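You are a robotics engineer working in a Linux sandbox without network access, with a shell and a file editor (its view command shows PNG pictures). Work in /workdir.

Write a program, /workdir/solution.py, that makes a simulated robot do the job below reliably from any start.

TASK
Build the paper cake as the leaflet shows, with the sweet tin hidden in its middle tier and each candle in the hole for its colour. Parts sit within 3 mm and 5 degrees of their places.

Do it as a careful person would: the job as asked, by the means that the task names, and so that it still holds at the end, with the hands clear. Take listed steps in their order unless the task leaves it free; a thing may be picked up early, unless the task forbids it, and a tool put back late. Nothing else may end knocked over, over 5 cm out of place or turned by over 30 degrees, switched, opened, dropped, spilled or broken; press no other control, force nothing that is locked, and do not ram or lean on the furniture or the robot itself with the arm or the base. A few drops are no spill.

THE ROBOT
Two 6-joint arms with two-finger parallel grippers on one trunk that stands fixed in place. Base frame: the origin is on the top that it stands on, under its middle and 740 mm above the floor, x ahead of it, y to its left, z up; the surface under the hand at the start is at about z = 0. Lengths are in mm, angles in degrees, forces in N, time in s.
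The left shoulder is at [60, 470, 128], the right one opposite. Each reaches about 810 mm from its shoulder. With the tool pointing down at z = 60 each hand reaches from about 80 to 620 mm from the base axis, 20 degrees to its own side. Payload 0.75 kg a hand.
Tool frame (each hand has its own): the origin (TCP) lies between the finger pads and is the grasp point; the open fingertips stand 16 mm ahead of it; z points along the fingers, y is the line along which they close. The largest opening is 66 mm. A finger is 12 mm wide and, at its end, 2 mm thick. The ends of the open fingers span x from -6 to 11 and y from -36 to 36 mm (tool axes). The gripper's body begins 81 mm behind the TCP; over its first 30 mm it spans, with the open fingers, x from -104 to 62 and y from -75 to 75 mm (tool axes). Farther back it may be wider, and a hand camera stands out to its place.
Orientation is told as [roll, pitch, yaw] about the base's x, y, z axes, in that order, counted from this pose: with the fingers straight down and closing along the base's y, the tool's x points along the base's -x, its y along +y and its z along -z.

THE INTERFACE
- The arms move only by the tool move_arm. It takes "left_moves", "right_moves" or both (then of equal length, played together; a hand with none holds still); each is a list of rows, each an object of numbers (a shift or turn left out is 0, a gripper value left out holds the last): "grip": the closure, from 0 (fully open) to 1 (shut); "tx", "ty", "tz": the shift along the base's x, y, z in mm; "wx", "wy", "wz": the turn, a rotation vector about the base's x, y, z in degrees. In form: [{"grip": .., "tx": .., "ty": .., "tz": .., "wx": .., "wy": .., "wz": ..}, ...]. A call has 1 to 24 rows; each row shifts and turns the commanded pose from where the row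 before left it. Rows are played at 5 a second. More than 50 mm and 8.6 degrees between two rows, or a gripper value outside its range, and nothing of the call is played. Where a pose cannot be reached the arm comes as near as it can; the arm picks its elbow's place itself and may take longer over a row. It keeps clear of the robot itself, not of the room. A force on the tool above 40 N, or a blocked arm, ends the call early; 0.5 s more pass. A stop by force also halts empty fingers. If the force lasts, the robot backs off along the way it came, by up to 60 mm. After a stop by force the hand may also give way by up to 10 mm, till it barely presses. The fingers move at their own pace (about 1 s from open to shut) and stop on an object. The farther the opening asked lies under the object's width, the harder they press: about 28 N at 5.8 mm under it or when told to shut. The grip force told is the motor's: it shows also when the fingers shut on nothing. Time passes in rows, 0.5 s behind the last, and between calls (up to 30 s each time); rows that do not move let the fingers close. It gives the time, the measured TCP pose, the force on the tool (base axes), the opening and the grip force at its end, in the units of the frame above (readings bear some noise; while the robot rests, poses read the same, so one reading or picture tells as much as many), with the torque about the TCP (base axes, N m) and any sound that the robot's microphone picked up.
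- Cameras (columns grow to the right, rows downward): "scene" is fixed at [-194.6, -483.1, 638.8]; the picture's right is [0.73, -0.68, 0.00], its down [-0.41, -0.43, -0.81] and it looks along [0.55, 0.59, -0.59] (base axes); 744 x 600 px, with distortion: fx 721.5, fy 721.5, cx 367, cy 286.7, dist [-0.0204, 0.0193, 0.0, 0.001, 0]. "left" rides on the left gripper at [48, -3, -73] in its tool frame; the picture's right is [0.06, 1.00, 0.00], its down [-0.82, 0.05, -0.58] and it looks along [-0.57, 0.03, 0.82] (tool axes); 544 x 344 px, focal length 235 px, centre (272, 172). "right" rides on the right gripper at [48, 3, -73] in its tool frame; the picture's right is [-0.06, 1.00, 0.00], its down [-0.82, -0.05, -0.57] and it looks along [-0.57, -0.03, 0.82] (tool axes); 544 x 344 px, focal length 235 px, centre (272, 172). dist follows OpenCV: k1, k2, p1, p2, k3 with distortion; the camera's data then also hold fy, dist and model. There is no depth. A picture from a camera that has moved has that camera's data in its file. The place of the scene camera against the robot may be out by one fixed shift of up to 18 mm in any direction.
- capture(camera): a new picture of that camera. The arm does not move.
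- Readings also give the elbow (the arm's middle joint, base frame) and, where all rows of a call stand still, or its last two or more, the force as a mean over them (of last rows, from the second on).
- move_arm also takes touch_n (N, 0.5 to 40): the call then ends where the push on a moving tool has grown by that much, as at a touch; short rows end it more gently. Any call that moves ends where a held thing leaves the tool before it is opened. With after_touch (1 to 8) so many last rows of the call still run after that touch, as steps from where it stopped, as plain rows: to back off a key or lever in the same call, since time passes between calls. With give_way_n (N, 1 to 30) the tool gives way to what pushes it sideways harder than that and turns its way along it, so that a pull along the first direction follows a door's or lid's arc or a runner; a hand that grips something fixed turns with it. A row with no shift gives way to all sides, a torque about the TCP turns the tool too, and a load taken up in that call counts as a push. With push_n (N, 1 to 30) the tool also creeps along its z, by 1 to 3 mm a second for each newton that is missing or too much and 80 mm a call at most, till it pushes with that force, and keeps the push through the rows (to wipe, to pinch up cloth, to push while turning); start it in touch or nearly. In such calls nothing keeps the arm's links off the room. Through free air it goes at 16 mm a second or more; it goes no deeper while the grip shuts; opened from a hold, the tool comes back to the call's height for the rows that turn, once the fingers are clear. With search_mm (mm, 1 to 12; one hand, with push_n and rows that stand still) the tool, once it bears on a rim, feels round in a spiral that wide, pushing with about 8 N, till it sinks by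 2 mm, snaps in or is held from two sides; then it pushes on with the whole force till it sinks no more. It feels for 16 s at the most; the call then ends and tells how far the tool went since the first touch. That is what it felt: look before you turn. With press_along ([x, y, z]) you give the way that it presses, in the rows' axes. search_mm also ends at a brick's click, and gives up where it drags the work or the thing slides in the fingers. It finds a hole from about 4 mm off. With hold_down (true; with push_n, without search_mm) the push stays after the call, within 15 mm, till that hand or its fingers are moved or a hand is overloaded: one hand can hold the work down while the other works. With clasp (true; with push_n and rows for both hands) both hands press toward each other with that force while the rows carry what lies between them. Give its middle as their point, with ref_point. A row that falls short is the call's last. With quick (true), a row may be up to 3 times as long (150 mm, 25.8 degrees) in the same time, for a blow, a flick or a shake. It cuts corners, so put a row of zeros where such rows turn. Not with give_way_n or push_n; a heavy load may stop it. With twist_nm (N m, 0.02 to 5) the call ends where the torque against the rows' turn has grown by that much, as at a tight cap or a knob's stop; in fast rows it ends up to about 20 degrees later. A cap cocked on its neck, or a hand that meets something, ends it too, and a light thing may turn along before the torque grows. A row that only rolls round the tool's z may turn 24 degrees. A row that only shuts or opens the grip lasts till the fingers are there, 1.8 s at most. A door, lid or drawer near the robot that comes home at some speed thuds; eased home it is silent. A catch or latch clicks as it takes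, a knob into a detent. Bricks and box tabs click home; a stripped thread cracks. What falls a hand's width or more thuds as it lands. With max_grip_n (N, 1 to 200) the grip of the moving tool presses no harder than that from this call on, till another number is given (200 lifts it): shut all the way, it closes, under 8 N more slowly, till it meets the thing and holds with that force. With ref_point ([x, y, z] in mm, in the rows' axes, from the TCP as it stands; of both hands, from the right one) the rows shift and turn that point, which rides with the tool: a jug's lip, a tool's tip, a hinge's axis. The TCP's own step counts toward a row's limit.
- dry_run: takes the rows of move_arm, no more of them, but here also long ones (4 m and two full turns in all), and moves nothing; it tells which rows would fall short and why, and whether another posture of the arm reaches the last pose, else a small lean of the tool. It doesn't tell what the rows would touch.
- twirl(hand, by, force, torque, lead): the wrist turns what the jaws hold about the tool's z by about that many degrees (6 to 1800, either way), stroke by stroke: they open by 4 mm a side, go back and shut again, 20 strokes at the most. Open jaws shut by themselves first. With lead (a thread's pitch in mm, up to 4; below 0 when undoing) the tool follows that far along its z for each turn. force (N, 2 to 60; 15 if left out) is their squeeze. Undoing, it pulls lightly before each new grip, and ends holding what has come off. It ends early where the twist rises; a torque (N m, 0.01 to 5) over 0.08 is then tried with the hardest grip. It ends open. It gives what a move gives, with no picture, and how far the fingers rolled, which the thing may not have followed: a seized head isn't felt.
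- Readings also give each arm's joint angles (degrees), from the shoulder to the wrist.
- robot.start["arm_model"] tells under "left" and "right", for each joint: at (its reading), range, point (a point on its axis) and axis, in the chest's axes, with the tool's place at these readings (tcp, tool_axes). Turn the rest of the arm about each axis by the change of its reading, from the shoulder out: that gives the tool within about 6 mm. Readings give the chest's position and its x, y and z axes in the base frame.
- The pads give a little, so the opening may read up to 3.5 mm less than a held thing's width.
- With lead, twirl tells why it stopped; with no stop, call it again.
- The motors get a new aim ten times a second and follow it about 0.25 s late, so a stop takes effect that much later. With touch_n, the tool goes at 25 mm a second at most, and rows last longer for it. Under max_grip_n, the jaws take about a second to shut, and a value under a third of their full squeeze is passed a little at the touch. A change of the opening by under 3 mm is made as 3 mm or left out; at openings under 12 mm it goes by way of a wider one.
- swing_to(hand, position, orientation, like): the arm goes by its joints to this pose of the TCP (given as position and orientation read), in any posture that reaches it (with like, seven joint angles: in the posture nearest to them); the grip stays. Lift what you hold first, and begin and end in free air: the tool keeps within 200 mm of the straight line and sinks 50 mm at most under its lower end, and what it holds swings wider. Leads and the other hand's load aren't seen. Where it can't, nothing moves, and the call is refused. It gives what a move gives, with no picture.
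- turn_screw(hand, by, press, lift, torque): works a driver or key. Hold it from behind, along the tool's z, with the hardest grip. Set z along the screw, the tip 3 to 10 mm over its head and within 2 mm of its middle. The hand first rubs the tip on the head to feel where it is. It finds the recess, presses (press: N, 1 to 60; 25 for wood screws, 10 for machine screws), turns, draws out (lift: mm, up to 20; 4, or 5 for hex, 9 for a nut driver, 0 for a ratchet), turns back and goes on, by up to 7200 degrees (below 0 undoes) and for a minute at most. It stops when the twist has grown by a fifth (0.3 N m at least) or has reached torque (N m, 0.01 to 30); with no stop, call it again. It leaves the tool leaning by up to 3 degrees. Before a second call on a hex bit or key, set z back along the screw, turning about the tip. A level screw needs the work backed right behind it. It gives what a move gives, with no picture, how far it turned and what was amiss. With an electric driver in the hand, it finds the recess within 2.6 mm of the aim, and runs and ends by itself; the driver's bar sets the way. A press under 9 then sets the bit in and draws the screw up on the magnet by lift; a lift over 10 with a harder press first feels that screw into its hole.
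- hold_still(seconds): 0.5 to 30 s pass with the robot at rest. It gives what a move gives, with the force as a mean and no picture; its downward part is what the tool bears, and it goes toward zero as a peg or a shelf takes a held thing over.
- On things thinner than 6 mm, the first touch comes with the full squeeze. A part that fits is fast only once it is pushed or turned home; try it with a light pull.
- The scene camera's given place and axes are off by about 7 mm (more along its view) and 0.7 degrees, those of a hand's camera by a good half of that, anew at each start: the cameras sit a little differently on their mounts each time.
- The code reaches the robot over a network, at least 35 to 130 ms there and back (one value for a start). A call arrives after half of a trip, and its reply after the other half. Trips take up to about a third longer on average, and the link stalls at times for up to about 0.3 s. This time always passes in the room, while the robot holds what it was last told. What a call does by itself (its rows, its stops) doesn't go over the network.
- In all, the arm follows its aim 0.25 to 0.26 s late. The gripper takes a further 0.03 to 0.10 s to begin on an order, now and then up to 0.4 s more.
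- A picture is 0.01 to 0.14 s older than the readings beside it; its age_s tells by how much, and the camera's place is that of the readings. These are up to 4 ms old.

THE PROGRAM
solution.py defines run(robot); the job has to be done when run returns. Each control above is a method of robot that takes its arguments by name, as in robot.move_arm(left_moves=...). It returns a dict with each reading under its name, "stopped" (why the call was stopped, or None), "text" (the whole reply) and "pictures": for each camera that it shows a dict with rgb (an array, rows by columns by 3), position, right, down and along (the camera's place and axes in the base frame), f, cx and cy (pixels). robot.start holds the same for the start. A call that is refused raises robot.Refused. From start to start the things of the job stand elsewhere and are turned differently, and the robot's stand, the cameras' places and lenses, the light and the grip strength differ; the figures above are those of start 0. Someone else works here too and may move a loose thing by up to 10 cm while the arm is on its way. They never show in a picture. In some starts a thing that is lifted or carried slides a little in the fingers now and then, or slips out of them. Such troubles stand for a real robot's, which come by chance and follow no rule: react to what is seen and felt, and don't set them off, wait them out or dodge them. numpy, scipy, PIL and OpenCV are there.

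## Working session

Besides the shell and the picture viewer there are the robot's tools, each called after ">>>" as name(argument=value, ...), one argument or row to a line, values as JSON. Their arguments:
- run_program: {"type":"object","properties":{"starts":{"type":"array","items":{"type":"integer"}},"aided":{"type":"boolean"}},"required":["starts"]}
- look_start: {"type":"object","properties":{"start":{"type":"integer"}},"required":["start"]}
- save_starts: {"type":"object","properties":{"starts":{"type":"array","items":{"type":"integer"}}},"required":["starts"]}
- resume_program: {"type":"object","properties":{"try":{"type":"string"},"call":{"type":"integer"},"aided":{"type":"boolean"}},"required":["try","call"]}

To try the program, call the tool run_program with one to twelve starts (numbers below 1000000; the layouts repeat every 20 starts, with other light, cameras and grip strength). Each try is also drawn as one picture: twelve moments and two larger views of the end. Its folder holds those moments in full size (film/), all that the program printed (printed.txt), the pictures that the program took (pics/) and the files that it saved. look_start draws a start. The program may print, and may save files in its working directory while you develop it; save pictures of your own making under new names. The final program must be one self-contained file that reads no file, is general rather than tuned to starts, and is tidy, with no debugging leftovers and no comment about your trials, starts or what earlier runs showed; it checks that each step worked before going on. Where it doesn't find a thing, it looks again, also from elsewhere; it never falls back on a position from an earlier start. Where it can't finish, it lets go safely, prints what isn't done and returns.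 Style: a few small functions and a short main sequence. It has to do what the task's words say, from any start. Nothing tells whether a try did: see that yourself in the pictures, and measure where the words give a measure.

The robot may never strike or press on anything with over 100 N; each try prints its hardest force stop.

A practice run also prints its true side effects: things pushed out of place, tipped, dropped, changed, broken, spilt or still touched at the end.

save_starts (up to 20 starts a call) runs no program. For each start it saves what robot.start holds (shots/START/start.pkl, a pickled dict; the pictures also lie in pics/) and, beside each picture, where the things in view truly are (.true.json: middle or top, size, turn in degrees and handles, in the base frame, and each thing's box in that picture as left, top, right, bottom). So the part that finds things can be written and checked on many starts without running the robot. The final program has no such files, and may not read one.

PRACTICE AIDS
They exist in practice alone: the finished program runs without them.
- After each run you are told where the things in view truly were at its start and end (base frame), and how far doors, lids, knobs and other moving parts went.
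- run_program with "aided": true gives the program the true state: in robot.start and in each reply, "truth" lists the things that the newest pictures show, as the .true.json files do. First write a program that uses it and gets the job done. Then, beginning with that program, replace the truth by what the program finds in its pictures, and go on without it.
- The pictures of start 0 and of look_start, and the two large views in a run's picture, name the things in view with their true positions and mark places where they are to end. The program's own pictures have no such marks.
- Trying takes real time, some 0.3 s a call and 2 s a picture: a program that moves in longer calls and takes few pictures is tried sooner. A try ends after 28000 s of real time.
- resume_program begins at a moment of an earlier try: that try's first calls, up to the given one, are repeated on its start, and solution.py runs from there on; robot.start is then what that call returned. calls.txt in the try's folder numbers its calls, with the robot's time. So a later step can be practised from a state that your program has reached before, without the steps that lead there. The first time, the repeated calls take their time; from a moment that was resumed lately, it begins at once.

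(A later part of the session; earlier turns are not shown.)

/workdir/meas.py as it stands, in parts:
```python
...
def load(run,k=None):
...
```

```bash
cd /workdir; cat src/d_arm.py src/e_room.py
```

```text
# ---------------------------------------------------------------- an arm

DEAD_BAND = np.radians([0.27, 0.62, 0.36, 0.12, 0.07, 0.27])  # how far friction holds each joint back
WIDEST, GRIP_FORCE = 66.0, 14
# Balls that fill the hand, in the tool frame: x, y, z, radius. A finger's y counts from half the opening.
FINGER_BALLS = np.array([[x, radius, z, radius] for z, radius, xs in (
    (14.5, 1.5, (-3.5, 3.5)), (8, 2.7, (-5, 5)), (0, 4.7, (-6.5, 6.5)), (-10, 7, (-9, 7)), (-22, 9.5, (-13, 9)),
    (-35, 11.5, (-17, 12)), (-48, 13, (-20, 14)), (-66, 14, (-15, 6))) for x in xs])
HAND_BALLS = np.array([[x, y, -87, 15] for x in (-20, 9) for y in range(-66, 67, 22)] + [
    [52, 0, -82, 13], [32, 0, -88, 8], [-18, 0, -115, 32], [-58, 0, -120, 20], [-84, 8, -116, 25], [-84, -8, -116, 25],
    [0, 0, -160, 42], [0, 0, -200, 42]], float)


class Arm:
    """One arm. Its joints truly stand a fixed offset from their readings; poses here are true ones."""

    def __init__(self, robot, side):
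        self.robot, self.side = robot, side
        self.shoulder = np.array(robot.start["arm_model"][side]["point"][1]) + robot.start["chest position"]
        self.errors = np.zeros(18)  # six joint offsets, then how the camera and the shoulder sit (see to_pose)
        self.take_readings(robot.start)
        shot = robot.start["pictures"][side]
        axes = Rotation.from_matrix(np.array([shot["right"], shot["down"], shot["along"]]).T).as_matrix()
        self.mount = inverse(self.pose) @ frame(axes, shot["position"])
        self.lead = np.zeros(6)  # how far the command runs ahead of each joint to overcome its friction

    def take_readings(self, reply):
        turn = Rotation.from_euler("xyz", reply[self.side + "_orientation"], degrees=True).as_matrix()
        self.read = backward(frame(turn @ TOOL_DOWN, reply[self.side + "_position"] - self.shoulder))
        self.opening = reply[self.side + "_opening"]

    @property
    def joints(self):
        return self.read + np.radians(self.errors[:6])

    @property
    def base(self):
        return shifted(to_pose(self.errors[12:]), self.shoulder)

    @property
    def pose(self):
        return self.tool(self.joints)

    def tool(self, joints):
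        return self.base @ forward(joints)[0]

    def solve(self, poses):
        return backward(inverse(self.base) @ poses)

    def camera(self, read, errors=None):
        errors = self.errors if errors is None else errors
        tool = to_pose(errors[12:]) @ forward(read + np.radians(errors[:6]))[0]
        return shifted(tool @ to_pose(errors[6:12]) @ self.mount, self.shoulder)

    def reaches(self, joints, margin=0.0):
        read = joints - np.radians(self.errors[:6])
        return ((read > JOINT_LOW + margin) & (read < JOINT_HIGH - margin)).all(-1)

    def look(self):
        return Picture(self, self.robot.capture(camera=self.side)["pictures"][self.side])

    def body(self, joints, opening, load=np.zeros((0, 3))):
        """Centres and radii of balls that fill the hand, points that it carries, and the arm, for rows of joints."""
        finger = FINGER_BALLS + [0, opening / 2, 0, 0]
        hand = np.vstack([finger, finger * [1, -1, 1, 1], HAND_BALLS, np.c_[load, np.zeros(len(load))]])
        tool, elbow = forward(joints)
        along = np.linspace(0.15, 1, 6)[:, None]
        forearm = (1 - along) * apply(tool, [[0, 0, -HAND]]) + along * elbow[:, None]
        crank = spin(2, joints[:, 0]) @ spin(1, joints[:, 1]) @ (UPPER_ARM * UP)
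        centres = np.concatenate([apply(tool, hand[:, :3]), forearm, crank[:, None], 0.7 * crank[:, None]], 1)
        return apply(self.base, centres), np.r_[hand[:, 3], [42] * 8]

    def balls(self):
        centres, radii = self.body(self.joints[None], self.opening)
        return centres[0], radii

    def command(self, aimed):
        """The pose to ask for to get these readings, allowing for friction and for how far gravity bends each joint."""
        tool, elbow = forward(aimed)
        out = spin(2, aimed[0])[:, 0]
        wrist, hand = tool[:3, 3] - HAND * tool[:3, 2], tool[:3, 3] - 110 * tool[:3, 2]
        roll_axis = unit(wrist - elbow)
        twist = np.cross(UP, hand - wrist)
        sag = [0, out @ (3.0 * elbow + 0.7 * wrist + 1.3 * hand), out @ (0.7 * wrist + 1.3 * hand - 2.0 * elbow),
               9 * twist @ roll_axis, 3 * twist @ unit(np.cross(roll_axis, tool[:3, 2])), 0]
        return forward(aimed + self.lead - np.radians(sag) / 1000)[0]

    def play(self, path):
        """Follows joint positions, one a row."""
        aimed = self.read
        for part in np.array_split(np.vstack([path, path[-1:]]) - np.radians(self.errors[:6]), 1 + len(path) // 24):
            poses = [self.command(aimed)]
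            for target in part:
                moves = np.abs(target - aimed) > 1e-4
                self.lead = np.where(moves, np.sign(target - aimed) * DEAD_BAND, self.lead)
                aimed = np.where(moves, target, aimed)
                poses.append(self.command(aimed))
            poses = np.array(poses)
            self.send(np.c_[np.diff(poses[:, :3, 3], axis=0), to_six(poses[1:] @ inverse(poses[:-1]))[:, :3]])
            if strides(forward(np.array([aimed, self.read]))[0])[0] > 30:
                raise Trouble(f"the {self.side} arm fell short")

    def send(self, rows, keys=("tx", "ty", "tz", "wx", "wy", "wz"), **options):
        reply = self.robot.move_arm(**{self.side + "_moves": [dict(zip(keys, map(float, row))) for row in rows]}, **options)
        self.take_readings(reply)
        if reply["stopped"]:
            self.lead = np.zeros(6)
            raise Trouble(f"the {self.side} arm stopped: {reply['stopped']}")

    def follow(self, path, speeds):
        """Plays a finely sampled path at so many mm a row, easing in and out."""
        gone = np.r_[0, np.cumsum(strides(self.tool(path)) + 1e-6)]
        speeds = np.minimum(speeds, np.minimum(4 + 0.9 * gone, 1.5 + 1.2 * (gone[-1] - gone)))
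        speeds = (speeds + 0.7 * np.abs(gone - gone[:, None])).min(1)
        time = np.r_[0, np.cumsum(np.diff(gone) / speeds[1:])]
        marks = np.linspace(0, time[-1], int(time[-1]) + 2)[1:]
        self.play(np.stack([np.interp(marks, time, column) for column in path.T], 1))

    def line(self, pose, speed=5):
        """Moves the tool straight to a pose."""
        path = self.solve(self.pose @ to_pose(to_six(inverse(self.pose) @ pose) * np.linspace(0, 1, 30)[:, None]))
        if not self.reaches(path, -0.04).all():
            raise Trouble(f"the {self.side} arm cannot reach that far")
        self.follow(path, speed)

    def shift(self, steps):
        """Plain shifts, one a row. Nothing is allowed for, so the same shifts lag in the same way each time."""
        for change in self.solve(shifted(self.pose, steps)) - self.joints:
            self.lead = np.clip(self.lead + change, -DEAD_BAND, DEAD_BAND)
        self.send(np.vstack([steps, np.zeros((2, 3))]))

    def line_up(self, point, place, within):
        """Brings a point on the tool to a place by coming down on it again and again, less the miss."""
        slack = 2.4 * np.copysign(DEAD_BAND[0], self.lead[0]) * np.cross(UP, self.pose[:3, 3] - self.shoulder)
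        for gain in (1, 1, 0.6, 0.6, 0.6, 0.6):
            miss = apply(self.pose, point) - place
            note("miss", miss)
            if norm(miss * [1, 1, 0.2]) < within:
                break
            self.shift(np.vstack([10 * UP - slack - gain * miss, 4 * UP + 0.6 * slack, 0.4 * slack, descent(14)]))

    def lower(self, point, height, stride=7):
        """Sinks till a point on the tool is at a height or is held up. Returns how far it has stayed behind."""
        lag = 0
        while apply(self.pose, point)[2] > height + 0.7 and lag < 4:
            before = apply(self.pose, point)
            step = min(before[2] - height, stride - lag)
            self.shift(descent(step))
            lag = max(lag + step + apply(self.pose, point)[2] - before[2], 0)
            note("lower", step, lag, apply(self.pose, point) - before)
        return lag

    def open_to(self, width, **options):
        self.send([[np.clip(1 - width / WIDEST, 0, 1)]], ["grip"], **options)

    def grasp(self):
        """Shuts the fingers and waits till they have stopped."""
        for _ in range(6):
            before = self.opening
            self.open_to(0, max_grip_n=GRIP_FORCE)
            if before - self.opening < 0.3:
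                break


def descent(by):
    """Steps down that slow toward the end."""
    steps = np.minimum(1.5 + 0.5 * np.arange(20), 4)
    steps = steps[:1 + np.searchsorted(steps.cumsum(), by)][::-1]
    return -(steps * by / steps.sum())[:, None] * UP


def strides(poses):
    """The length of each step along poses, a degree counting as 5 mm."""
    steps = inverse(poses[..., :-1, :, :]) @ poses[..., 1:, :, :]
    angle = np.arccos(np.clip((np.trace(steps, axis1=-2, axis2=-1) - 2) / 2, -1, 1))
    return np.maximum(norm(steps[..., :3, 3], axis=-1), 5 * np.degrees(angle))


# ---------------------------------------------------------------- moving through the room

HOVER = 45  # how far a hand comes down and goes up in a straight line


class Room:
    """The two arms and all that is known to stand on the table."""

    def __init__(self, robot):
        self.arms = Arm(robot, "left"), Arm(robot, "right")
        self.things = [Thing(TRUNK, np.eye(4))]
        self.floor = 100.0  # free moves stay above this height; it is lowered once the table has been surveyed
        self.pictures, self.cake = [], Thing(CAKE, frame(place=[350, 0, 0]))

    def load(self, arm):
        return next((thing for thing in self.things if thing.carrier is arm), None)

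    def all(self, shape):
        return [thing for thing in self.things if thing.shape is shape]

    def other(self, arm):
        return self.arms[arm is self.arms[0]]

    def gaps(self, arm, joints, opening, things, alone=False):
        """The free room around each ball of an arm and its load, up to 35 mm, for rows of joints."""
        load = self.load(arm)
        carried = apply(load.local, load.shape.hull) if load in things else np.zeros((0, 3))
        centres, radii = arm.body(joints, opening, carried)
        x, y, z = np.moveaxis(centres, -1, 0)
        gaps = np.min([distance([thing for thing in things if thing is not load], centres, 80),
                       z - self.floor * (not alone), 590 - np.abs(y), 660 - x, x + 160], 0)
        if not alone:
            balls, sizes = self.other(arm).balls()
            if self.load(self.other(arm)):
                balls, sizes = np.vstack([balls, balls - HOVER * UP]), np.tile(sizes, 2)
            near = ((centres > balls.min(0) - 150) & (centres < balls.max(0) + 150)).all(-1)
            gaps[near] = np.minimum(gaps[near], (cdist(centres[near], balls) - sizes - 15).min(1))
        return np.minimum(gaps - radii, 35)

    def ways_out(self, arm, joints):
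        """Postures above and behind a posture."""
        pose = arm.tool(joints)
        back = unit((arm.shoulder - pose[:3, 3]) * [1, 1, 0])
        shifts = np.array([40 * UP, 90 * UP, 160 * UP, 60 * UP + 40 * back, 120 * UP + 70 * back, 180 * UP + 130 * back,
                           -70 * pose[:3, 2]])
        ways = arm.solve(shifted(pose, shifts))
        return ways[arm.reaches(ways)]

    def travel(self, arm, goal):
        """Takes an arm to a posture by the roomiest short way, slowly where things are near."""
        nodes = np.vstack([arm.joints, goal, self.ways_out(arm, arm.joints), self.ways_out(arm, goal), parked(arm)])
        pairs = np.triu_indices(len(nodes), 1)
        counts = 10 + (np.abs(nodes[pairs[0]] - nodes[pairs[1]]) @ [14, 14, 10, 6, 6, 3]).astype(int)
        paths = np.vstack([np.linspace(nodes[a], nodes[b], count) for a, b, count in zip(*pairs, counts)])
        gaps = self.gaps(arm, paths, arm.opening, self.things).min(1)
        steps = np.r_[strides(arm.tool(paths)), 0]
        steps[counts.cumsum() - 1] = 0
        worst = gaps - 0.3 * np.minimum(steps, 40) - min(gaps[0] - 3, gaps[counts[0] - 1] - 3, 0)
        costs = np.zeros((len(nodes), len(nodes)))
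        costs[pairs] = 15 + np.add.reduceat(steps * (1 + (12 / np.maximum(worst, 0.1)) ** 3), counts.cumsum() - counts)
        total, before = dijkstra(costs, False, 1, True)
        if total[0] > 1e6:
            raise Trouble(f"no free way for the {arm.side} arm")
        route = [0]
        while route[-1] != 1:
            route.append(before[route[-1]])
        path = np.vstack([np.linspace(nodes[a], nodes[b], 40) for a, b in zip(route, route[1:])])
        gaps = self.gaps(arm, path, arm.opening, self.things).min(1)
        arm.follow(path, np.clip(0.9 * gaps, 5, 29))

    def park(self, arm):
        if np.abs(arm.joints - parked(arm)).max() > 0.1:
            self.travel(arm, parked(arm))

    def vantages(self, arm, point, span, ignore=None):
        """Postures with a clear look at a point from about span away, and the direction of each look."""
        count = 4000
        heading = np.arctan2(*(point - arm.shoulder)[1::-1])
        turns = leaning(heading + RANDOM.uniform(-1.9, 1.9, count), RANDOM.uniform(-0.2, 1.2, count),
                        RANDOM.vonmises(0, 0.8, count))
        camera = to_pose(arm.errors[6:12]) @ arm.mount
        looks = turns @ camera[:3, :3] @ unit(np.array([0, -0.24, 1]))
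        eyes = point - looks * span * RANDOM.uniform(0.85, 1.25, (count, 1))
        joints = arm.solve(frame(turns, eyes - turns @ camera[:3, 3]))
        keep = arm.reaches(joints, 0.03) & (looks[:, 2] < -0.3)
        keep[keep] = ~hidden([thing for thing in self.things if thing is not ignore], point, eyes[keep], 8)
        balls, radii = self.other(arm).balls()
        before = np.clip((point - balls) @ looks.T, 0, span)
        keep &= (norm((point - balls)[:, None] - before[..., None] * looks, axis=-1).T > radii).all(1)
        keep[keep] = self.gaps(arm, joints[keep], WIDEST, self.things).min(1) > 20
        return joints[keep], looks[keep]

    def view(self, arm, point, span, count, ignore=None, steep=0.7, unlike=np.zeros((0, 3))):
        """Pictures of a point along lines that cross each other, and the directions in unlike, at wide angles."""
        if not self.load(self.other(arm)):
            self.park(self.other(arm))
        for further in (1, 1.3, 1.7, 2.2):
            joints, looks = self.vantages(arm, point, span * further, ignore)
            if len(joints) > 15:
                break
        pictures = []
        for _ in range(count if len(joints) else 0):
            crossing = norm(np.cross(looks[:, None], unlike), axis=-1).min(1, initial=0.9)
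            best = np.argmax(2 * crossing - np.abs(looks[:, 2] + steep) - 0.1 * norm(joints - arm.joints, axis=1))
            self.travel(arm, joints[best])
            if arm.opening < WIDEST - 3:
                arm.open_to(WIDEST)
            pictures.append(arm.look())
            unlike = np.vstack([unlike, looks[best]])
        return pictures

    def nearer_arm(self, point):
        return min(self.arms, key=lambda arm: norm(arm.shoulder - point))


def parked(arm):
    side = np.sign(arm.shoulder[1])
    return arm.solve(frame(leaning(-0.4 * side, 0), arm.shoulder + [250, -70 * side, 140]))
```

```bash
cd /workdir; cat src/f_calib.py src/g_survey.py src/h_plan.py
```

```text
# ---------------------------------------------------------------- calibration on the cake

Sighting = namedtuple("Sighting", "arm joints cake_in_camera weight")
ERROR_DOUBT = np.array([2.0, 1.0, 1.0, 3.0, 3.0, 3.0, 0.3, 0.3, 0.3, 5.0, 4.0, 5.5, 0.4, 0.4, 0.01, 2.5, 2.5, 1.5])


def sight_cake(picture):
    """The cake's pose as this one picture shows it, or None."""
    best = max((fit(Thing(CAKE, guess), [picture], [], [4, 4, 4, 15, 15, 15], (12, 8, 4, 2, 2))
                for guess in guess_cake(picture)), key=lambda found: found.count)
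    if best.count < 60 or best.share < 0.55:
        return None
    spread = 2 * np.linalg.inv(best.information + 1e-3 * np.eye(6)) + np.diag([0.03] * 3 + [0.15] * 3) ** 2
    return Sighting(picture.arm, picture.joints, inverse(picture.camera) @ best.pose,
                    np.linalg.cholesky(np.linalg.inv(spread)).T)


def calibrate(arms, sightings, cake):
    """Fits both arms' errors and the cake's place to the sightings. Returns its pose and how many do not fit."""
    def cake_at(values):
        return frame(spin(2, np.radians(values[0])), [*values[1:], 0])

    def misses(values):
        found = np.zeros((len(sightings), 6))
        for k, (arm, rows, joints, seen) in enumerate(groups):
            if rows:
                found[rows] = to_six(inverse(cake_at(values[36:])) @ arm.camera(joints, values[18 * k:18 * k + 18]) @ seen)
        return (weights @ found[..., None])[..., 0]

    groups = []
    for arm in arms:
        rows = [k for k, sighting in enumerate(sightings) if sighting.arm is arm]
        groups.append((arm, rows, np.array([sightings[k].joints for k in rows]),
                       np.array([sightings[k].cake_in_camera for k in rows])))
    weights = np.array([sighting.weight for sighting in sightings])
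    values = np.r_[arms[0].errors, arms[1].errors, np.degrees(np.arctan2(cake[1, 0], cake[0, 0])), cake[:2, 3]]
    prior = 1 / np.r_[ERROR_DOUBT, ERROR_DOUBT, 1e4, 1e4, 1e4] ** 2
    for scale in (1000, 30, 5, 4, 4):
        miss = misses(values)
        slope = np.stack([(misses(values + 1e-3 * step) - miss).ravel() / 1e-3 for step in np.eye(39)], 1)
        weighted = slope.T / np.repeat(1 + (miss ** 2).sum(1) / scale ** 2, 6)
        values = values - np.linalg.solve(weighted @ slope + np.diag(prior), weighted @ miss.ravel() + prior * values)
    arms[0].errors, arms[1].errors = values[:18], values[18:36]
    return cake_at(values[36:]), int((norm(miss, axis=1) > 15).sum())


def find_cake(room):
    """The cake's pose, as a free hand sees it from high above the middle of the table."""
    for x, y in ((350, 0), (250, 100), (450, -100), (250, -100), (450, 100)):
        for arm in [arm for arm in room.arms if not room.load(arm)]:
            room.park(room.other(arm))
            for picture in room.view(arm, np.array([x, y, 50.0]), 330, 1):
                sighting = sight_cake(picture)
                if sighting:
                    return level(picture.camera @ sighting.cake_in_camera)
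    raise Trouble("the cake base is nowhere to be seen")


def follow_cake(room, pictures):
    """Corrects the cake's pose by the pictures, or finds it anew if it has been moved."""
    seen = fit(room.cake, pictures, room.things, [0.01, 0.01, 1, 3, 3, 0.01], (6, 3, 2))
    note("cake", room.cake, seen)
    if seen.share < 0.3:
        room.cake.put(find_cake(room))
        raise Trouble("the cake base had moved")
    room.cake.put(seen.pose)


def learn_arms(room):
    """Fits the arms' errors to looks at the cake from unlike postures. False if the cake moved meanwhile."""
    sightings, room.pictures = [], []
    for arm in room.arms:
        arm.errors = np.zeros(18)
    room.cake.put(find_cake(room))
    for arm, count in zip(room.arms * 2, (5, 10, 5)):
        room.park(room.other(arm))
        postures, _ = room.vantages(arm, room.cake.middle + 15 * UP, 230, room.cake)
        enough = len(sightings) + count
        for _ in range(count + 5):
            visited = np.array([arm.read] + [picture.joints for picture in room.pictures if picture.arm is arm])
            room.travel(arm, postures[norm((postures[:, None] - visited) * [4, 2, 2, 2, 2, 0.6], axis=2).min(1).argmax()])
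            room.pictures.append(arm.look())
            sighting = sight_cake(room.pictures[-1])
            if sighting:
                sightings.append(sighting)
                pose, misfits = calibrate(room.arms, sightings, room.cake.pose)
                if misfits > 2:
                    return False
                room.cake.put(pose)
            if len(sightings) == enough:
                break
    return len(sightings) > 15


# ---------------------------------------------------------------- finding the things

def wall_at(x):
    return frame(spin(2, -np.pi / 2) @ spin(0, np.radians(-30)), [x, 0, 0])


def survey(room):
    """Pictures of the whole working area, from new places each time."""
    pictures = []
    for arm in room.arms:
        for x, y in ((420, 330), (260, 330), (210, 150), (380, 190)):
            pictures += room.view(arm, np.array([x, y * np.sign(arm.shoulder[1]), 20]), 250, 2, steep=0.8)
    return pictures


def likely(find):
    return find.share > 0.27 and find.covered > 0.1


def take_stock(room, shapes):
    """Puts a thing into the room for each of the shapes, looking again while any is missing."""
    for _ in range(4):
        pictures, room.pictures = room.pictures + survey(room), []
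        cake = find_cake(room)
        if np.abs(cake - room.cake.pose).max() > 8:
            room.cake.put(cake)
            continue
        for shape in dict.fromkeys(shapes):
            for find in recognise(shape, pictures, room.things) if len(room.all(shape)) < shapes.count(shape) else []:
                known, found = room.all(shape), Thing(shape, find.pose)
                if likely(find) and len(known) < shapes.count(shape) and all(
                        norm(other.middle - found.middle) > shape.size for other in known):
                    room.things.append(found)
                    note("stock", found, find)
        if all(len(room.all(shape)) == shapes.count(shape) for shape in shapes):
            break


def get_to_know(room):
    """Finds the cake, learns the arms' errors on it, and then finds everything else."""
    wall = Thing(BACK_WALL, wall_at(470))
    room.things += [wall, room.cake]
    room.cake.put(find_cake(room))
    wall.put(wall_at(max(470, room.cake.middle[0] + 110)))
    if not any(learn_arms(room) for _ in range(4)):
        raise Trouble("the looks at the cake base do not agree")
    take_stock(room, [DRUM, TOP_TIER, LID, TIN, STAR, *[ROSE] * 4, *CANDLES.values(), TRAY, TRAY])
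    for tray in room.all(TRAY):
        if sum(norm(thing.middle - tray.middle) < 150 for thing in room.things if thing.shape in CANDLES.values()) > 2:
            tray.shape = RACK_TRAY
    farthest = max(apply(thing.pose, thing.shape.hull)[:, 0].max() for thing in room.things if thing is not wall)
    wall.put(wall_at(max(farthest + 15, wall.pose[0, 3])))
    room.floor = 30


def seek(room, thing):
    """Searches for a thing that is not where it was: first around that place, then everywhere."""
    others, pictures = [other for other in room.things if other is not thing], []
    for search in range(3):
        pictures += survey(room) if search else room.view(room.nearer_arm(thing.middle), thing.middle * [1, 1, 0.3], 260, 4)
        for find in recognise(thing.shape, pictures, others):
            if likely(find):
                return thing.put(find.pose)
    raise Trouble(f"the {thing.shape.name} is nowhere to be seen")


def examine(room, arm, thing):
    """Looks closely at a thing, and corrects its pose and those of its neighbours."""
    pictures = room.view(arm, thing.middle, 105 + 1.3 * thing.shape.size, 3, thing)
    others = [other for other in room.things if other is not thing]
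    for other in others:
        if other.carrier is None and len(other.shape.edges) and distance([other], thing.middle[None], 80)[0] < 60:
            doubt = [3, 3, 3, 3, 3, 3] if other.shape is ROSE else [0.1, 0.1, 1, 2, 2, 0.5]
            fitted = fit(other, pictures, room.things, doubt)
            if fitted.share > 0.4 and fitted.count > 30:
                other.put(fitted.pose)
    find = max(assess(thing.shape, thing.pose, pictures, others), identify(thing.shape, thing.middle, pictures, others),
               key=lambda find: find.score)
    note("examine", thing, find, pictures)
    if not likely(find):
        seek(room, thing)
        raise Trouble(f"the {thing.shape.name} had moved")
    thing.put(find.pose)


# ---------------------------------------------------------------- choosing grips and ways

SPARE, LET_GO = 10, 6  # how much wider than a thing the fingers open to take it and to leave it
HOP_COST = 2.0
Hop = namedtuple("Hop", "arm grip seat next_arm")


class Seat(Thing):
    """A place for a thing: on the table, or on a base into whose rim it slides by depth."""

    def __init__(self, pose, base=None, depth=0):
        super().__init__(None)
        self.base, self.depth = base, depth
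        self.put(pose, base)

    def turned(self, turn):
        return Seat(self.pose @ turn, self.base, self.depth)


def opened(hold, spare):
    return np.clip(hold.width + spare, 13, WIDEST)


def sample_grips(thing):
    """Tool poses in the thing's frame. If it is held already, the first is the present one."""
    hold, count = thing.shape.hold, 4000
    most_lean = 1.25 if tilt(thing.pose) < 15 else np.pi
    turns = leaning(0, RANDOM.uniform(-most_lean, most_lean, count))
    middles = np.c_[np.zeros(count), hold.offset * RANDOM.choice([-1, 1], count), RANDOM.uniform(hold.low, hold.high, count)]
    grips = frame(turns, middles - RANDOM.uniform(-3, 12, (count, 1)) * turns[..., 2])
    grips = grips[looseness(hold, grips) < 2][:int(190 * most_lean ** 1.5)]
    if isinstance(thing.carrier, Arm):
        grips[0] = inverse(thing.local)
    return grips


def looseness(hold, grips):
    """A cost for each grip that grows as less of the thing lies on the pads."""
    heights = np.arange(hold.low, hold.high, 0.5)
    x, _, z = np.moveaxis(apply(inverse(grips), heights[:, None] * UP), -1, 0)
    length = 0.5 * ((z < 14) & (z > -15) & (np.abs(x) < 9.5 - 0.35 * z)).sum(-1)
    return (10 / (length + 0.1)) ** 2


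def awkwardness(room, arm, thing, pose, grips, spare):
    """A cost for each grip and yaw with the thing at a pose: it grows as the hand comes nearer to anything."""
    hold = thing.shape.hold
    tools = pose @ frame(spin(2, hold.yaws)) @ grips[:, None]
    others = [other for other in room.things if other is not thing]
    opening = opened(hold, spare)
    ease = np.where(tools[..., 2, 2] < -0.3, 2.5, 0)
    keep = ease > 0
    tips = apply(tools[keep], [[x, side * (opening / 2 + 1), 15] for x in (-4, 4) for side in (1, -1)])
    ease[keep] *= np.minimum(distance(others, tips, 3), tips[..., 2]).min(1) > 1.5
    for height in (0, HOVER, 20):
        keep = ease > 0.3
        ease[keep] *= arm.reaches(arm.solve(shifted(tools[keep], height * UP)), 0.05)
        keep = ease > 0.3
        joints = arm.solve(shifted(tools[keep], height * UP))
        centres, radii = arm.body(joints, opening)
        clear = (distance([Thing(thing.shape, pose)], centres, 50) - radii).min(1) > 1.5
        gaps = room.gaps(arm, joints, opening, others, alone=True)
        ease[keep] = np.minimum(ease[keep], clear * (gaps / (2.5 + 0.3 * radii)).min(1))
    return np.where(ease > 0.3, (0.8 / np.maximum(ease, 0.3)) ** 2 + 0.6 * (1 + tools[..., 2, 2]), np.inf)


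def resting_places(room, thing, seat):
    """Places where a thing can be left for the other hand, or for another grip."""
    if thing.shape is STAR:
        return [seat.turned(frame(spin(2, yaw))) for yaw in np.radians([30, 60, 90, 120, 150])]
    spots = np.c_[RANDOM.uniform([120, -260], [420, 260], (600, 2)), np.full(600, 5)]
    room_there = distance([other for other in room.things if other is not thing], spots, 80) - np.ptp(thing.shape.hull[:, 0]) / 2
    merit = np.where(room_there > 22, 2.5 * room_there - norm(spots - [260, 0, 0], axis=1), -np.inf)
    turns = [(0, 0)] + [(yaw, 90) for yaw in range(0, 360, 45) if tilt(thing.pose) > 30] + [(0, 180)] * int(tilt(thing.pose) > 135)
    places = []
    while len(places) < 4 * len(turns) and merit.max() > -np.inf:
        spot = spots[merit.argmax()]
        places += [Seat(pose) for pose in resting(thing.shape, np.array([[*spot[:2], 0, *turn] for turn in turns]))]
        merit[norm(spots - spot, axis=1) < 55] = -np.inf
    return places


def plan(room, thing, seat):
    """The first hop of the easiest way to bring a thing to its seat, if need be by way of resting places."""
    grips = sample_grips(thing)
    loose = looseness(thing.shape.hold, grips)
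    stations, tables = [Seat(thing.pose), seat], []
    for last_chance in (False, True):
        stations += resting_places(room, thing, seat) if last_chance else []
        tables += [[awkwardness(room, arm, thing, station.pose, grips, LET_GO if station is seat else SPARE) for arm in room.arms]
                   for station in stations[len(tables):]]
        easiest = np.min(tables, -1)  # by station, arm and grip
        if isinstance(thing.carrier, Arm):
            easiest[0] = np.inf
            easiest[0, room.arms.index(thing.carrier), 0] = loose[0] = 0
        hops = easiest[:, None] + easiest + loose + HOP_COST
        total, onward = dijkstra(np.minimum(hops.min((2, 3)), 1e6).T, True, 1, True)
        if total[0] < 2.2 * HOP_COST:
            break
    if total[0] >= 1e6:
        raise Trouble(f"no way to bring the {thing.shape.name} to its place")
    stop = onward[0]
    side, grip = np.unravel_index(hops[0, stop].argmin(), hops.shape[2:])
    taken, left = (frame(spin(2, thing.shape.hold.yaws[tables[k][side][grip].argmin()])) for k in (0, stop))
    if isinstance(thing.carrier, Arm):
        taken = np.eye(4)
    next_side = side if stop == 1 else hops[stop, onward[stop]].min(1).argmin()
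    plan.info = (total[0], stop, onward[stop], easiest[0, side, grip], easiest[stop, side, grip], loose[grip])
    return Hop(room.arms[side], taken @ grips[grip], stations[stop].turned(left @ inverse(taken)), room.arms[next_side])
```

```bash
cd /workdir; cat src/i_handle.py src/y_main.py; cat dev.py nt.sh ov.py meas.py ed.py
```

```text
# ---------------------------------------------------------------- taking and leaving things

def confirm(room, arm, thing):
    """One more look, to be sure that the thing has not moved."""
    fitted = fit(thing, [arm.look()], room.things, [2, 2, 2, 2, 2, 2], (5, 3, 2))
    note("confirm", thing, fitted)
    if fitted.share < 0.15 or norm(apply(fitted.pose, thing.shape.middle) - thing.middle) > 4:
        raise Trouble(f"the {thing.shape.name} is not where it was")


def holds(arm, thing):
    return -4.5 < arm.opening - thing.shape.hold.width < 3 and arm.opening > 1


def pick(room, arm, thing, grip):
    target = thing.pose @ grip
    room.park(room.other(arm))
    arm.open_to(opened(thing.shape.hold, SPARE))
    room.travel(arm, arm.solve(shifted(target, HOVER * UP)))
    confirm(room, arm, thing)
    clear = shifted(target, min(HOVER - 8, sunk_into(thing, target) + 4) * UP)
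    arm.line(clear)
    arm.line_up(np.zeros(3), clear[:3, 3], 0.7)
    arm.lower(np.zeros(3), target[2, 3] + 4, HOVER)
    arm.lower(np.zeros(3), target[2, 3])
    arm.grasp()
    note("gripped", thing, arm.opening, to_six(inverse(target) @ arm.pose))
    if not holds(arm, thing):
        raise Trouble(f"the fingers missed the {thing.shape.name}")
    thing.put(arm.pose @ inverse(grip), arm)
    arm.line(shifted(arm.pose, HOVER * UP))


def sunk_into(thing, tool):
    """How far the fingertips of a tool lie below the top of a thing."""
    return apply(thing.pose, thing.shape.hull)[:, 2].max() - apply(tool, [[-5, 0, 16], [5, 0, 16]])[:, 2].min()


def measure_held(room, arm, thing, base, pictures):
    """Finds how the held thing lies against the base that it is to go on, whatever the arms' errors are."""
    if base:
        follow_cake(room, pictures)
    for picture in pictures:
        for landmark, doubt in ((room.cake, [0.2, 0.2, 0.3, 1, 1, 1]), (base or room.cake, [0.05] * 3 + [0.5] * 3)):
            seen = fit(landmark, [picture], room.things, doubt, (5, 3, 2), frame(place=thing.pose[:3, 3]))
            if seen.count > 20 and seen.share > 0.3:
                picture.correction = landmark.pose @ inverse(seen.pose) @ picture.correction
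    slips = arm.pose @ to_pose(RANDOM.normal(size=(800, 6)) * [0, 12, 0, 4, 0, 5]) @ thing.local
    guesses = thing.pose, slips[cover(thing.shape, slips, pictures).argmax()]
    others = [other for other in room.things if other is not thing]
    kept, slipped = (fit(Thing(thing.shape, guess), pictures, others, [1, 5, 1, 3, 1, 3], (6, 3, 2, 2), arm.pose)
                     for guess in guesses)
    fitted = slipped if slipped.count > 1.2 * kept.count + 3 else kept
    note("held", thing, fitted, pictures, fitted is slipped)
    if fitted.share < 0.15:
        raise Trouble(f"cannot see how the {thing.shape.name} lies in the hand")
    thing.put(fitted.pose, arm)


def set_down(room, arm, thing, seat):
    def above(height):
        return shifted(seat.pose, height * UP) @ inverse(thing.local)

    helper = room.other(arm)
    room.park(helper)
    room.travel(arm, arm.solve(above(HOVER)))
    pictures = room.view(helper, seat.pose[:3, 3] + (seat.depth + 12) * UP, 190, 1, thing, 0.5, arm.pose[:3, [0, 2]].T)
    measure_held(room, arm, thing, seat.base, pictures + [arm.look()])
    arm.line(above(seat.depth + 14))
    for attempt in range(10):
        arm.line(above(seat.depth + 4), 3)
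        measure_held(room, arm, thing, seat.base, [helper.look(), arm.look()])
        aside = 0.4 * attempt ** 0.5 * spin(2, 2.4 * attempt)[:, 0]
        arm.line_up(thing.local[:3, 3], seat.pose[:3, 3] + (seat.depth + 3) * UP + aside, 0.35 if seat.depth else 0.8)
        note("settled", thing.pose[:3, 3] - seat.pose[:3, 3], tilt(thing.pose))
        lag = arm.lower(thing.local[:3, 3], seat.pose[2, 3] - 1)
        note("lowered", thing.pose[:3, 3] - seat.pose[:3, 3], tilt(thing.pose))
        if not seat.depth or thing.pose[2, 3] < seat.pose[2, 3] + seat.depth - 3.5:
            arm.shift([0.8 * lag * UP])
            return let_go(arm, thing, LET_GO if seat.base else SPARE)
        arm.shift([lag * UP])
        arm.line(shifted(arm.pose, 10 * UP))
    raise Trouble(f"the {thing.shape.name} does not go in")


def let_go(arm, thing, spare):
    thing.put(thing.pose)
    arm.open_to(opened(thing.shape.hold, spare))
    arm.line(shifted(arm.pose, HOVER * UP))


def recover(room, thing):
    """After trouble: opens hands that hold nothing and lifts both hands clear."""
    for arm in room.arms:
        if thing.carrier is arm and not holds(arm, thing):
            thing.put(thing.pose)
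        if not room.load(arm) and arm.opening < opened(thing.shape.hold, LET_GO) - 2:
            arm.open_to(opened(thing.shape.hold, SPARE))
        if room.gaps(arm, arm.joints[None], arm.opening, room.things).min() < 8:
            arm.line(shifted(arm.pose, 30 * UP), 4)


def in_place(thing, seat):
    off = inverse(seat.pose) @ thing.pose
    yaw = np.degrees(np.arcsin(abs(off[1, 0]))) * (thing.shape is STAR)
    note("in place?", thing, apply(off, thing.shape.middle) - thing.shape.middle, tilt(off), yaw)
    return norm(apply(off, thing.shape.middle) - thing.shape.middle) < 2.3 and max(tilt(off), yaw) < 4.2


def bring(room, thing, seat):
    """Takes a thing to its seat, hop by hop, till a close look shows it there."""
    arm = room.nearer_arm(thing.middle)
    for _ in range(8):
        try:
            if not isinstance(thing.carrier, Arm):
                examine(room, arm, thing)
                if in_place(thing, seat):
                    thing.put(thing.pose, room.cake)
                    return True
            hop = plan(room, thing, seat)
            note("plan", thing, hop, plan.info)
            if hop.arm is arm and thing.carrier is not arm:
                pick(room, arm, thing, hop.grip)
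            if thing.carrier is hop.arm:
                set_down(room, hop.arm, thing, hop.seat)
                arm = hop.next_arm
            else:
                arm = hop.arm
        except Trouble as trouble:
            print(trouble)
            recover(room, thing)
    return False


# ---------------------------------------------------------------- the job

def steps(room):
    """The leaflet's steps: a shape, the shape that it goes on, where on that, and how deep it slides in."""
    yield TIN, CAKE, BOSS_TOP * UP, 0
    yield DRUM, CAKE, TIER_TOP * UP, BOSS_TOP - TIER_TOP
    yield LID, DRUM, 36 * UP, 6
    yield TOP_TIER, LID, 10 * UP, 14
    yield STAR, TOP_TIER, 20 * UP, 18
    for paint, hole in CANDLE_HOLES.items():
        yield CANDLES[paint], CAKE, hole - 14 * UP, 14
    for hole in sorted(ROSE_HOLES, key=lambda hole: -apply(room.cake.pose, hole)[1]):
        yield ROSE, CAKE, hole - 8.3 * UP, 8.3


def build(room):
    for shape, base_shape, place, depth in steps(room):
        base = room.all(base_shape)[0]
        thing = max((thing for thing in room.all(shape) if thing.carrier is None), key=lambda thing: tilt(thing.pose))
        if not bring(room, thing, Seat(frame(room.cake.pose[:3, :3], apply(base.pose, place)), base, depth)):
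            raise Trouble(f"the {shape.name} is not in its place")


def run(robot):
    room = Room(robot)
    try:
        get_to_know(room)
        build(room)
    except Trouble as trouble:
        print("Not done:", trouble)
    for arm in room.arms:
        room.park(arm)
"""dev logging around core"""
import sys,pickle,time,json; sys.path.insert(0,'/workdir')
import core
from core import *
np.set_printoptions(precision=2,suppress=True,linewidth=170)
rad=np.radians
LOG=[];MOVES=[];G=dict(tag='',room=None)
def tag(t): G['tag']=t
_look=Arm.look
def look(s):
    cap=s.robot.capture;box={}
    class R:
        def capture(_,**k): box['o']=cap(**k);return box['o']
    r=s.robot;s.robot=R();p=_look(s);s.robot=r;o=box['o'];room=G['room']
    sh=dict(o['pictures'][s.side])
    LOG.append(dict(call=len(RAW)-1,tag=G['tag'],side=s.side,shot=sh,read=s.read.copy(),opening=s.opening,truth=o.get('truth'),mount=s.mount,all={b.side:(b.read.copy(),b.opening) for b in room.arms},
        things=[(t.shape.name,t.pose,'arm' if isinstance(t.carrier,Arm) else None if t.carrier is None else 'cake') for t in room.things]));p.n=len(LOG)-1
    return p
Arm.look=look
_init=Room.__init__
RAW=[]
class Spy:
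    def __init__(s,r): s.r=r;s.start=r.start;s.Refused=r.Refused;RAW.append(('start',{},s.strip(r.start)))
    def strip(s,o): return {k:({c:{a:b for a,b in p.items() if a!='rgb'} for c,p in v.items()} if k=='pictures' else v) for k,v in o.items()}
    def __getattr__(s,n):
        def f(**k):
            o=getattr(s.r,n)(**k);RAW.append((n,k,s.strip(o)));return o
        return f
def init(s,robot): _init(s,Spy(robot));G['room']=s
Room.__init__=init
def save():
    room=G['room'];cake=[t for t in room.things if t.shape is CAKE]
    pickle.dump(dict(raw=RAW,log=LOG,moves=MOVES,cake=cake[0].pose if cake else None,errors={a.side:a.errors for a in room.arms}),open('log.pkl','wb'))
NAMES={'sweet tin':TIN,'middle tier drum':DRUM,'tier lid':LID,'top tier':TOP_TIER,'star topper':STAR,'paper rose':ROSE,**{p+' paper candle':s for p,s in CANDLES.items()}}

import builtins
OUT=open('notes.txt','w')
def true_of(th):
    return ''
def fmt(w,th=None):
    if isinstance(w,np.ndarray): return str(w.round(1)).replace('  ',' ').replace('[ ','[')
    if isinstance(w,Thing): return w.shape.name
    if isinstance(w,Find): return f"c{w.covered:.2f} s{w.share:.2f} t{tilt(w.pose):.1f} mid{apply(w.pose,th.shape.middle).round(1)} moved{(apply(w.pose,th.shape.middle)-th.middle).round(1)}"
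    if isinstance(w,Fit):
        ax=th.carrier.pose if isinstance(th.carrier,Arm) else frame(place=th.middle)
        return f"s{w.share:.2f} n{w.count} d{to_six(inverse(ax)@w.pose@inverse(th.pose)@ax).round(1)} tip{(w.pose[:3,3]-th.pose[:3,3]).round(2)}"
    if isinstance(w,Hop):
        g=w.grip;return f"{w.arm.side} lean{np.degrees(np.arctan2(g[2,0],-g[2,2]))*-1:.0f} z{g[2,3]:.0f} to{w.seat.pose[:3,3].round()} t{tilt(w.seat.pose):.0f}"
    if isinstance(w,list): return ' '.join(f"#{p.n}:{(apply(p.correction,th.pose[:3,3])-th.pose[:3,3]).round(1)}" for p in w)
    if isinstance(w,tuple): return str(np.array(w).round(1))
    if isinstance(w,float): return f'{w:.1f}'
    return str(w)
import os;os.makedirs('ov',exist_ok=True)
def overlay(name,pics,th,pose,size=220):
    room=G['room'];keep=th.local;th.put(pose,th.carrier);ims=[]
    for p in pics:
        mid=th.middle-(8*UP if isinstance(th.carrier,Arm) else 0);r=int(max(1.3*th.shape.size,25)*p.focal/norm(p.camera[:3,3]-mid));c=p.pixels(apply(inverse(p.camera),mid));s=size/2/max(r,5)
        M=np.array([[-s,0,size/2+s*c[0]],[0,-s,size/2+s*c[1]]]);im=cv2.warpAffine((255*np.clip(p.rgb[...,::-1],0,1)**.7).astype(np.uint8),M,(size,size),flags=cv2.INTER_CUBIC)
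        for t in room.things:
            if len(t.shape.edges) and (t is th or t is room.cake or t.carrier is room.cake):
                rows=p.match(t,2,[o for o in room.things if o.shape is not STAR or t.shape is not STAR])
                ok=(rows[:,7]>0)&(np.abs((rows[:,:3]*rows[:,3:6]).sum(1)-rows[:,6])<.9)
                for (x,y),g in zip(p.pixels(apply(inverse(p.camera),rows[:,:3]))@M[:,:2].T+M[:,2],ok):
                    if 0<=x<size and 0<=y<size: im[int(y):int(y)+2,int(x):int(x)+2]=((0,255,0) if t is th else (255,255,0)) if g else (255,0,255)
        cv2.putText(im,f'{name} #{p.n}',(2,10),0,.35,(0,255,255));ims.append(im)
    th.local=keep
    for k,im in enumerate(ims): cv2.imwrite(f'ov/{len(RAW)-1:04d}_{name.replace(" ","_")}_{k}.jpg',im,[1,92])
def note(*w):
    th=next((x for x in w if isinstance(x,Thing)),None);pics=next((x for x in w if isinstance(x,list)),None);f=next((x for x in w if isinstance(x,(Fit,Find))),None)
    if pics and th and f: overlay(w[0]+' '+th.shape.name,pics,th,f.pose)
    if w[0]=='examine': w=w[:3]
    if w[0] in('held','settled','gripped') : w=w+(true_of(th),) if th else w
    th=next((x for x in w if isinstance(x,Thing)),None);G['tag']=w[0]
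    print(f'[{len(RAW)-1} #{len(LOG)-1}]',*[fmt(x,th) for x in w],file=OUT,flush=True)
core.note=note
def pr(*w): builtins.print(*w);note('TROUBLE',*[str(x) for x in w])
core.print=pr
def run(robot):
    try: core.run(robot)
    finally: save();note('cpu',time.process_time())
#!/bin/bash
# nt.sh RUN from to [excl regex]
awk -v a=$2 -v b=$3 '{n=substr($1,2)+0; if(n>=a&&n<=b)print}' runs/$1/notes.txt | grep -vE "${4:-zzzz}" | sed 's/  */ /g; s/-0\. /0 /g; s/\([0-9]\)\. /\1 /g; s/\([0-9]\)\.\]/\1]/g' | cut -c1-170
import sys,glob,re,cv2
from mont import mont
ims=[cv2.imread(f) for r in sys.argv[3:] for f in sorted(glob.glob(f'runs/{r}/ov/*.jpg')) if re.search(sys.argv[1],f.split('/')[-1])]
print(len(ims));mont(ims[:24],'v/m.png',int(sys.argv[2]),1)
from core import *
import core,pickle,sys
from mont import mont
np.set_printoptions(precision=2,suppress=True,linewidth=170)
rad=np.radians
class FakeRobot:
    def __init__(s,k=0): s.start=pickle.load(open(f'/workdir/shots/{k}/start.pkl','rb'))
def load(run,k=None):
    d=pickle.load(open(run+'/log.pkl','rb'))
    k=int(run.split('start')[-1])%20
    r=FakeRobot(k);A={s:Arm(r,s) for s in('left','right')}
    for s in A: A[s].errors=d['errors'][s]
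    P=[]
    for e in d['log']:
        a=A[e['side']];a.read=e['read'];a.mount=e.get('mount',a.mount);a.opening=e['opening'];p=Picture(a,e['shot']);p.e=e;P.append(p)
    return d,A,P
def tool(A,e,side):
    a=A[side];return a.base@forward(e['all'][side][0]+rad(a.errors[:6]))[0]
def rectify(p,T,u,v,o,ur,vr,res=.1):
    """image on plane through o (frame T) with axes u,v; grid lines every 5"""
    us=np.arange(ur[0],ur[1],res);vs=np.arange(vr[1],vr[0],-res)
    pts=np.array(o)+us[None,:,None]*np.array(u)+vs[:,None,None]*np.array(v)
    px=p.pixels(apply(inverse(p.camera)@T,pts)).astype(np.float32)
    im=cv2.remap(p.e['shot']['rgb'][...,::-1].copy(),px[...,0],px[...,1],cv2.INTER_CUBIC)
    im=(255*(im/255.)**.6).astype(np.uint8);ov=im.copy()
    st=10 if ur[1]-ur[0]>70 else 5
    for x in range(int(np.ceil(ur[0]/st))*st,int(ur[1]),st):
        c=int((x-ur[0])/res);cv2.line(ov,(c,0),(c,im.shape[0]),(255,255,0));cv2.putText(im,str(x),(c+1,10),0,.33,(0,255,255)) if x%(2*st)==0 else 0
    for y in range(int(np.ceil(vr[0]/st))*st,int(vr[1]),st):
        c=int((vr[1]-y)/res);cv2.line(ov,(0,c),(im.shape[1],c),(255,255,0));cv2.putText(im,str(y),(1,c-1),0,.33,(0,255,255)) if y%(2*st)==0 else 0
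    return cv2.addWeighted(im,.8,ov,.2,0)
NAMES={'sweet tin':TIN,'middle tier drum':DRUM,'tier lid':LID,'top tier':TOP_TIER,'star topper':STAR,'paper rose':ROSE,**{p+' paper candle':s for p,s in CANDLES.items()}}
def truth(d,k):
    T=[]
    src=json.load(open(f'/workdir/shots/{k%20}/pics/000_scene.true.json'))['things']+[t for e in d['log'] for t in (e['truth'] or [])]
    for t in src:
        if not any(u['name']==t['name'] and (t['name']!='paper rose' or norm(np.subtract(u['centre'],t['centre']))<5) for u in T): T.append(t)
    return T
def true_things(d,k):
    T=truth(d,k);c=[t for t in T if t['name']=='paper cake base'][0];G=d['cake']@inverse(frame(spin(2,rad(c['yaw'])),c['centre'][:2]+[0]))
    G=frame(place=d['cake'][:3,3]-(c['centre'][:2]+[0]))
    out=[]
    for t in T:
        if t['name'] in NAMES:
            th=Thing(NAMES[t['name']],G@frame(spin(2,rad(t['yaw'])),t['centre'][:2]+[t['foot_top_z'][0]]));th.t=t;th.c=apply(G,t['centre']);out.append(th)
    return out
def draw(p,things,scale=1,mask=False):
    im=cv2.resize((255*np.clip(p.rgb[...,::-1],0,1)**.8).astype(np.uint8),None,fx=scale,fy=scale,interpolation=cv2.INTER_CUBIC)
    if mask:
        cs,_=cv2.findContours(cv2.resize(p.fingers.astype(np.uint8),None,fx=scale,fy=scale,interpolation=0),cv2.RETR_LIST,1);cv2.drawContours(im,cs,-1,(0,255,255),1)
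    for th in things:
        e=th.shape.outline(apply(inverse(th.pose),p.camera[:3,3]));w=apply(th.pose,e[:,:3]);w=w[~hidden([t for t in things if t.shape is not STAR],w,p.camera[:3,3])]
        for x,y in (p.pixels(apply(inverse(p.camera),w))+.5)*scale:
            if 0<=x<im.shape[1] and 0<=y<im.shape[0]: cv2.circle(im,(int(x),int(y)),1 if scale>1 else 0,(255,255,0),-1)
    return im[::-1,::-1].copy()
import json
SH={s.name:s for s in [CAKE,TIN,DRUM,LID,TOP_TIER,STAR,ROSE,TRAY,RACK_TRAY,BACK_WALL,TRUNK,*CANDLES.values()]}
def things_at(p): return [Thing(SH[n],T) for n,T,c in p.e['things']]
def sub(f,*pairs):
    s=open('/workdir/src/'+f).read()
    for a,b in zip(pairs[::2],pairs[1::2]):
        assert a in s,(f,a)
        s=s.replace(a,b)
    open('/workdir/src/'+f,'w').write(s)
def cut(f,a,b,new):
    s=open('/workdir/src/'+f).read();i=s.index(a);j=s.index(b,i) if b else len(s)
    open('/workdir/src/'+f,'w').write(s[:i]+new+s[j:])
```

```bash
cd /workdir; ls runs | tail -20; ls start0/pics shots/0/pics; python3 -c "
import json
t=json.load(open('shots/0/pics/000_scene.true.json'))
for x in t['things']: print({k:v for k,v in x.items() if k!='box'})
print([k for k in t])
"; cat t10.py; cat t5.py
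```

```text
007_start10
007_start11
007_start12
007_start13
007_start23
007_start27
008_start11
008_start12
008_start13
008_start27
009_start11
010_start13
011_start0
011_start4
012_start0
013_start0
014_start0
015_start0
016_start0
016_start4
shots/0/pics:
000_left.json
000_left.png
000_left.true.json
000_right.json
000_right.png
000_right.true.json
000_scene.json
000_scene.png
000_scene.true.json

start0/pics:
000_left.json
000_left.png
000_right.json
000_right.png
000_scene.json
000_scene.png
{'name': 'paper cake base', 'centre': [400.0, 44.0, 34.0], 'size': [200.0, 200.0, 68.0], 'yaw': -95.0, 'tilt': 0, 'foot_top_z': [0.0, 68.0]}
{'name': 'middle tier drum', 'centre': [430.0, 247.0, 29.0], 'size': [94.0, 94.0, 42.0], 'yaw': -95.0, 'tilt': 0, 'foot_top_z': [8.0, 50.0]}
{'name': 'sweet tin', 'centre': [418.0, 389.0, 17.0], 'size': [44.0, 44.0, 18.0], 'yaw': 56.0, 'tilt': 0, 'foot_top_z': [8.0, 26.0]}
{'name': 'tier lid', 'centre': [296.0, 258.0, 20.0], 'size': [98.0, 98.0, 24.0], 'yaw': -95.0, 'tilt': 0, 'foot_top_z': [8.0, 33.0]}
{'name': 'top tier', 'centre': [307.0, 374.0, 27.0], 'size': [54.0, 54.0, 38.0], 'yaw': -95.0, 'tilt': 0, 'foot_top_z': [8.0, 46.0]}
{'name': 'star topper', 'centre': [445.0, -308.0, 45.0], 'size': [46.0, 8.0, 74.0], 'yaw': -91.0, 'tilt': 0, 'foot_top_z': [8.0, 82.0]}
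{'name': 'red paper candle', 'centre': [447.0, -200.0, 46.0], 'size': [12.0, 12.0, 76.0], 'yaw': -91.0, 'tilt': 0, 'foot_top_z': [8.0, 84.0]}
{'name': 'orange paper candle', 'centre': [361.0, -252.0, 46.0], 'size': [12.0, 12.0, 76.0], 'yaw': -91.0, 'tilt': 0, 'foot_top_z': [8.0, 84.0]}
{'name': 'yellow paper candle', 'centre': [363.0, -144.0, 46.0], 'size': [12.0, 12.0, 76.0], 'yaw': -91.0, 'tilt': 0, 'foot_top_z': [8.0, 84.0]}
{'name': 'green paper candle', 'centre': [446.0, -254.0, 46.0], 'size': [12.0, 12.0, 76.0], 'yaw': -91.0, 'tilt': 0, 'foot_top_z': [8.0, 84.0]}
{'name': 'blue paper candle', 'centre': [360.0, -306.0, 46.0], 'size': [12.0, 12.0, 76.0], 'yaw': -91.0, 'tilt': 0, 'foot_top_z': [8.0, 84.0]}
{'name': 'purple paper candle', 'centre': [448.0, -146.0, 46.0], 'size': [12.0, 12.0, 76.0], 'yaw': -91.0, 'tilt': 0, 'foot_top_z': [8.0, 84.0]}
{'name': 'pink paper candle', 'centre': [362.0, -198.0, 46.0], 'size': [12.0, 12.0, 76.0], 'yaw': -91.0, 'tilt': 0, 'foot_top_z': [8.0, 84.0]}
{'name': 'paper rose', 'centre': [189.0, -86.0, 12.0], 'size': [27.0, 27.0, 24.0], 'yaw': -24.0, 'tilt': 0, 'foot_top_z': [0.0, 25.0]}
{'name': 'paper rose', 'centre': [251.0, -151.0, 21.0], 'size': [27.0, 27.0, 24.0], 'yaw': -65.0, 'tilt': 64, 'foot_top_z': [-2.0, 43.0]}
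{'name': 'paper rose', 'centre': [332.0, -314.0, 20.0], 'size': [27.0, 27.0, 24.0], 'yaw': -19.0, 'tilt': 180, 'foot_top_z': [8.0, 33.0]}
['time_s', 'things']
from meas import *
ims=[]
for run in sys.argv[1:]:
    d,A,P=load('runs/'+run);k=int(run.split('start')[-1]);TT=true_things(d,k)
    ps=[p for p in P if p.e['tag'] in('survey','tour')]
    room=[Thing(CAKE,d['cake'])]+TT
    F=recognise(TRAY,ps,room[:1]);print(run,[(f.pose[:2,3].round(),round(np.degrees(np.arctan2(*f.pose[1::-1,0]))%180),float(f.share.__round__(2)),float(f.covered.round(2))) for f in F[:3]],[t.t['yaw'] for t in TT if t.shape is LID])
from meas import *
import time
for run in sys.argv[1:]:
    d,A,P=load('runs/'+run);k=int(run.split('start')[-1]);TT=true_things(d,k)
    ps=[p for p in P if p.e['tag'] in('survey','tour')]
    room=[Thing(CAKE,d['cake'])];t0=time.time()
    def show(sh,F):
        c=[t for t in TT if t.shape is sh]
        print('  ',sh.name[:7],len(c),' | '.join(f"{min([norm(t.c-apply(f.pose,sh.middle)) for t in c]+[999]):.0f}mm t{tilt(f.pose):.0f} c{f.covered:.2f} s{f.share:.2f}" for f in F[:6 if sh is ROSE else 2]))
    print(run)
    F=recognise(TRAY,ps,room);room+=[Thing(PARTS_TRAY,f.pose) for f in F[:2]];print([(f.pose[:2,3].round(),round(np.degrees(np.arctan2(*f.pose[1::-1,0]))%180),float(f.share.__round__(2))) for f in F[:3]])
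    for sh in [DRUM,TOP_TIER,LID,TIN,STAR,ROSE,*CANDLES.values()]:
        F=recognise(sh,ps,room);show(sh,F)
        if F: room.append(Thing(sh,F[0].pose))
    print(time.time()-t0)
```

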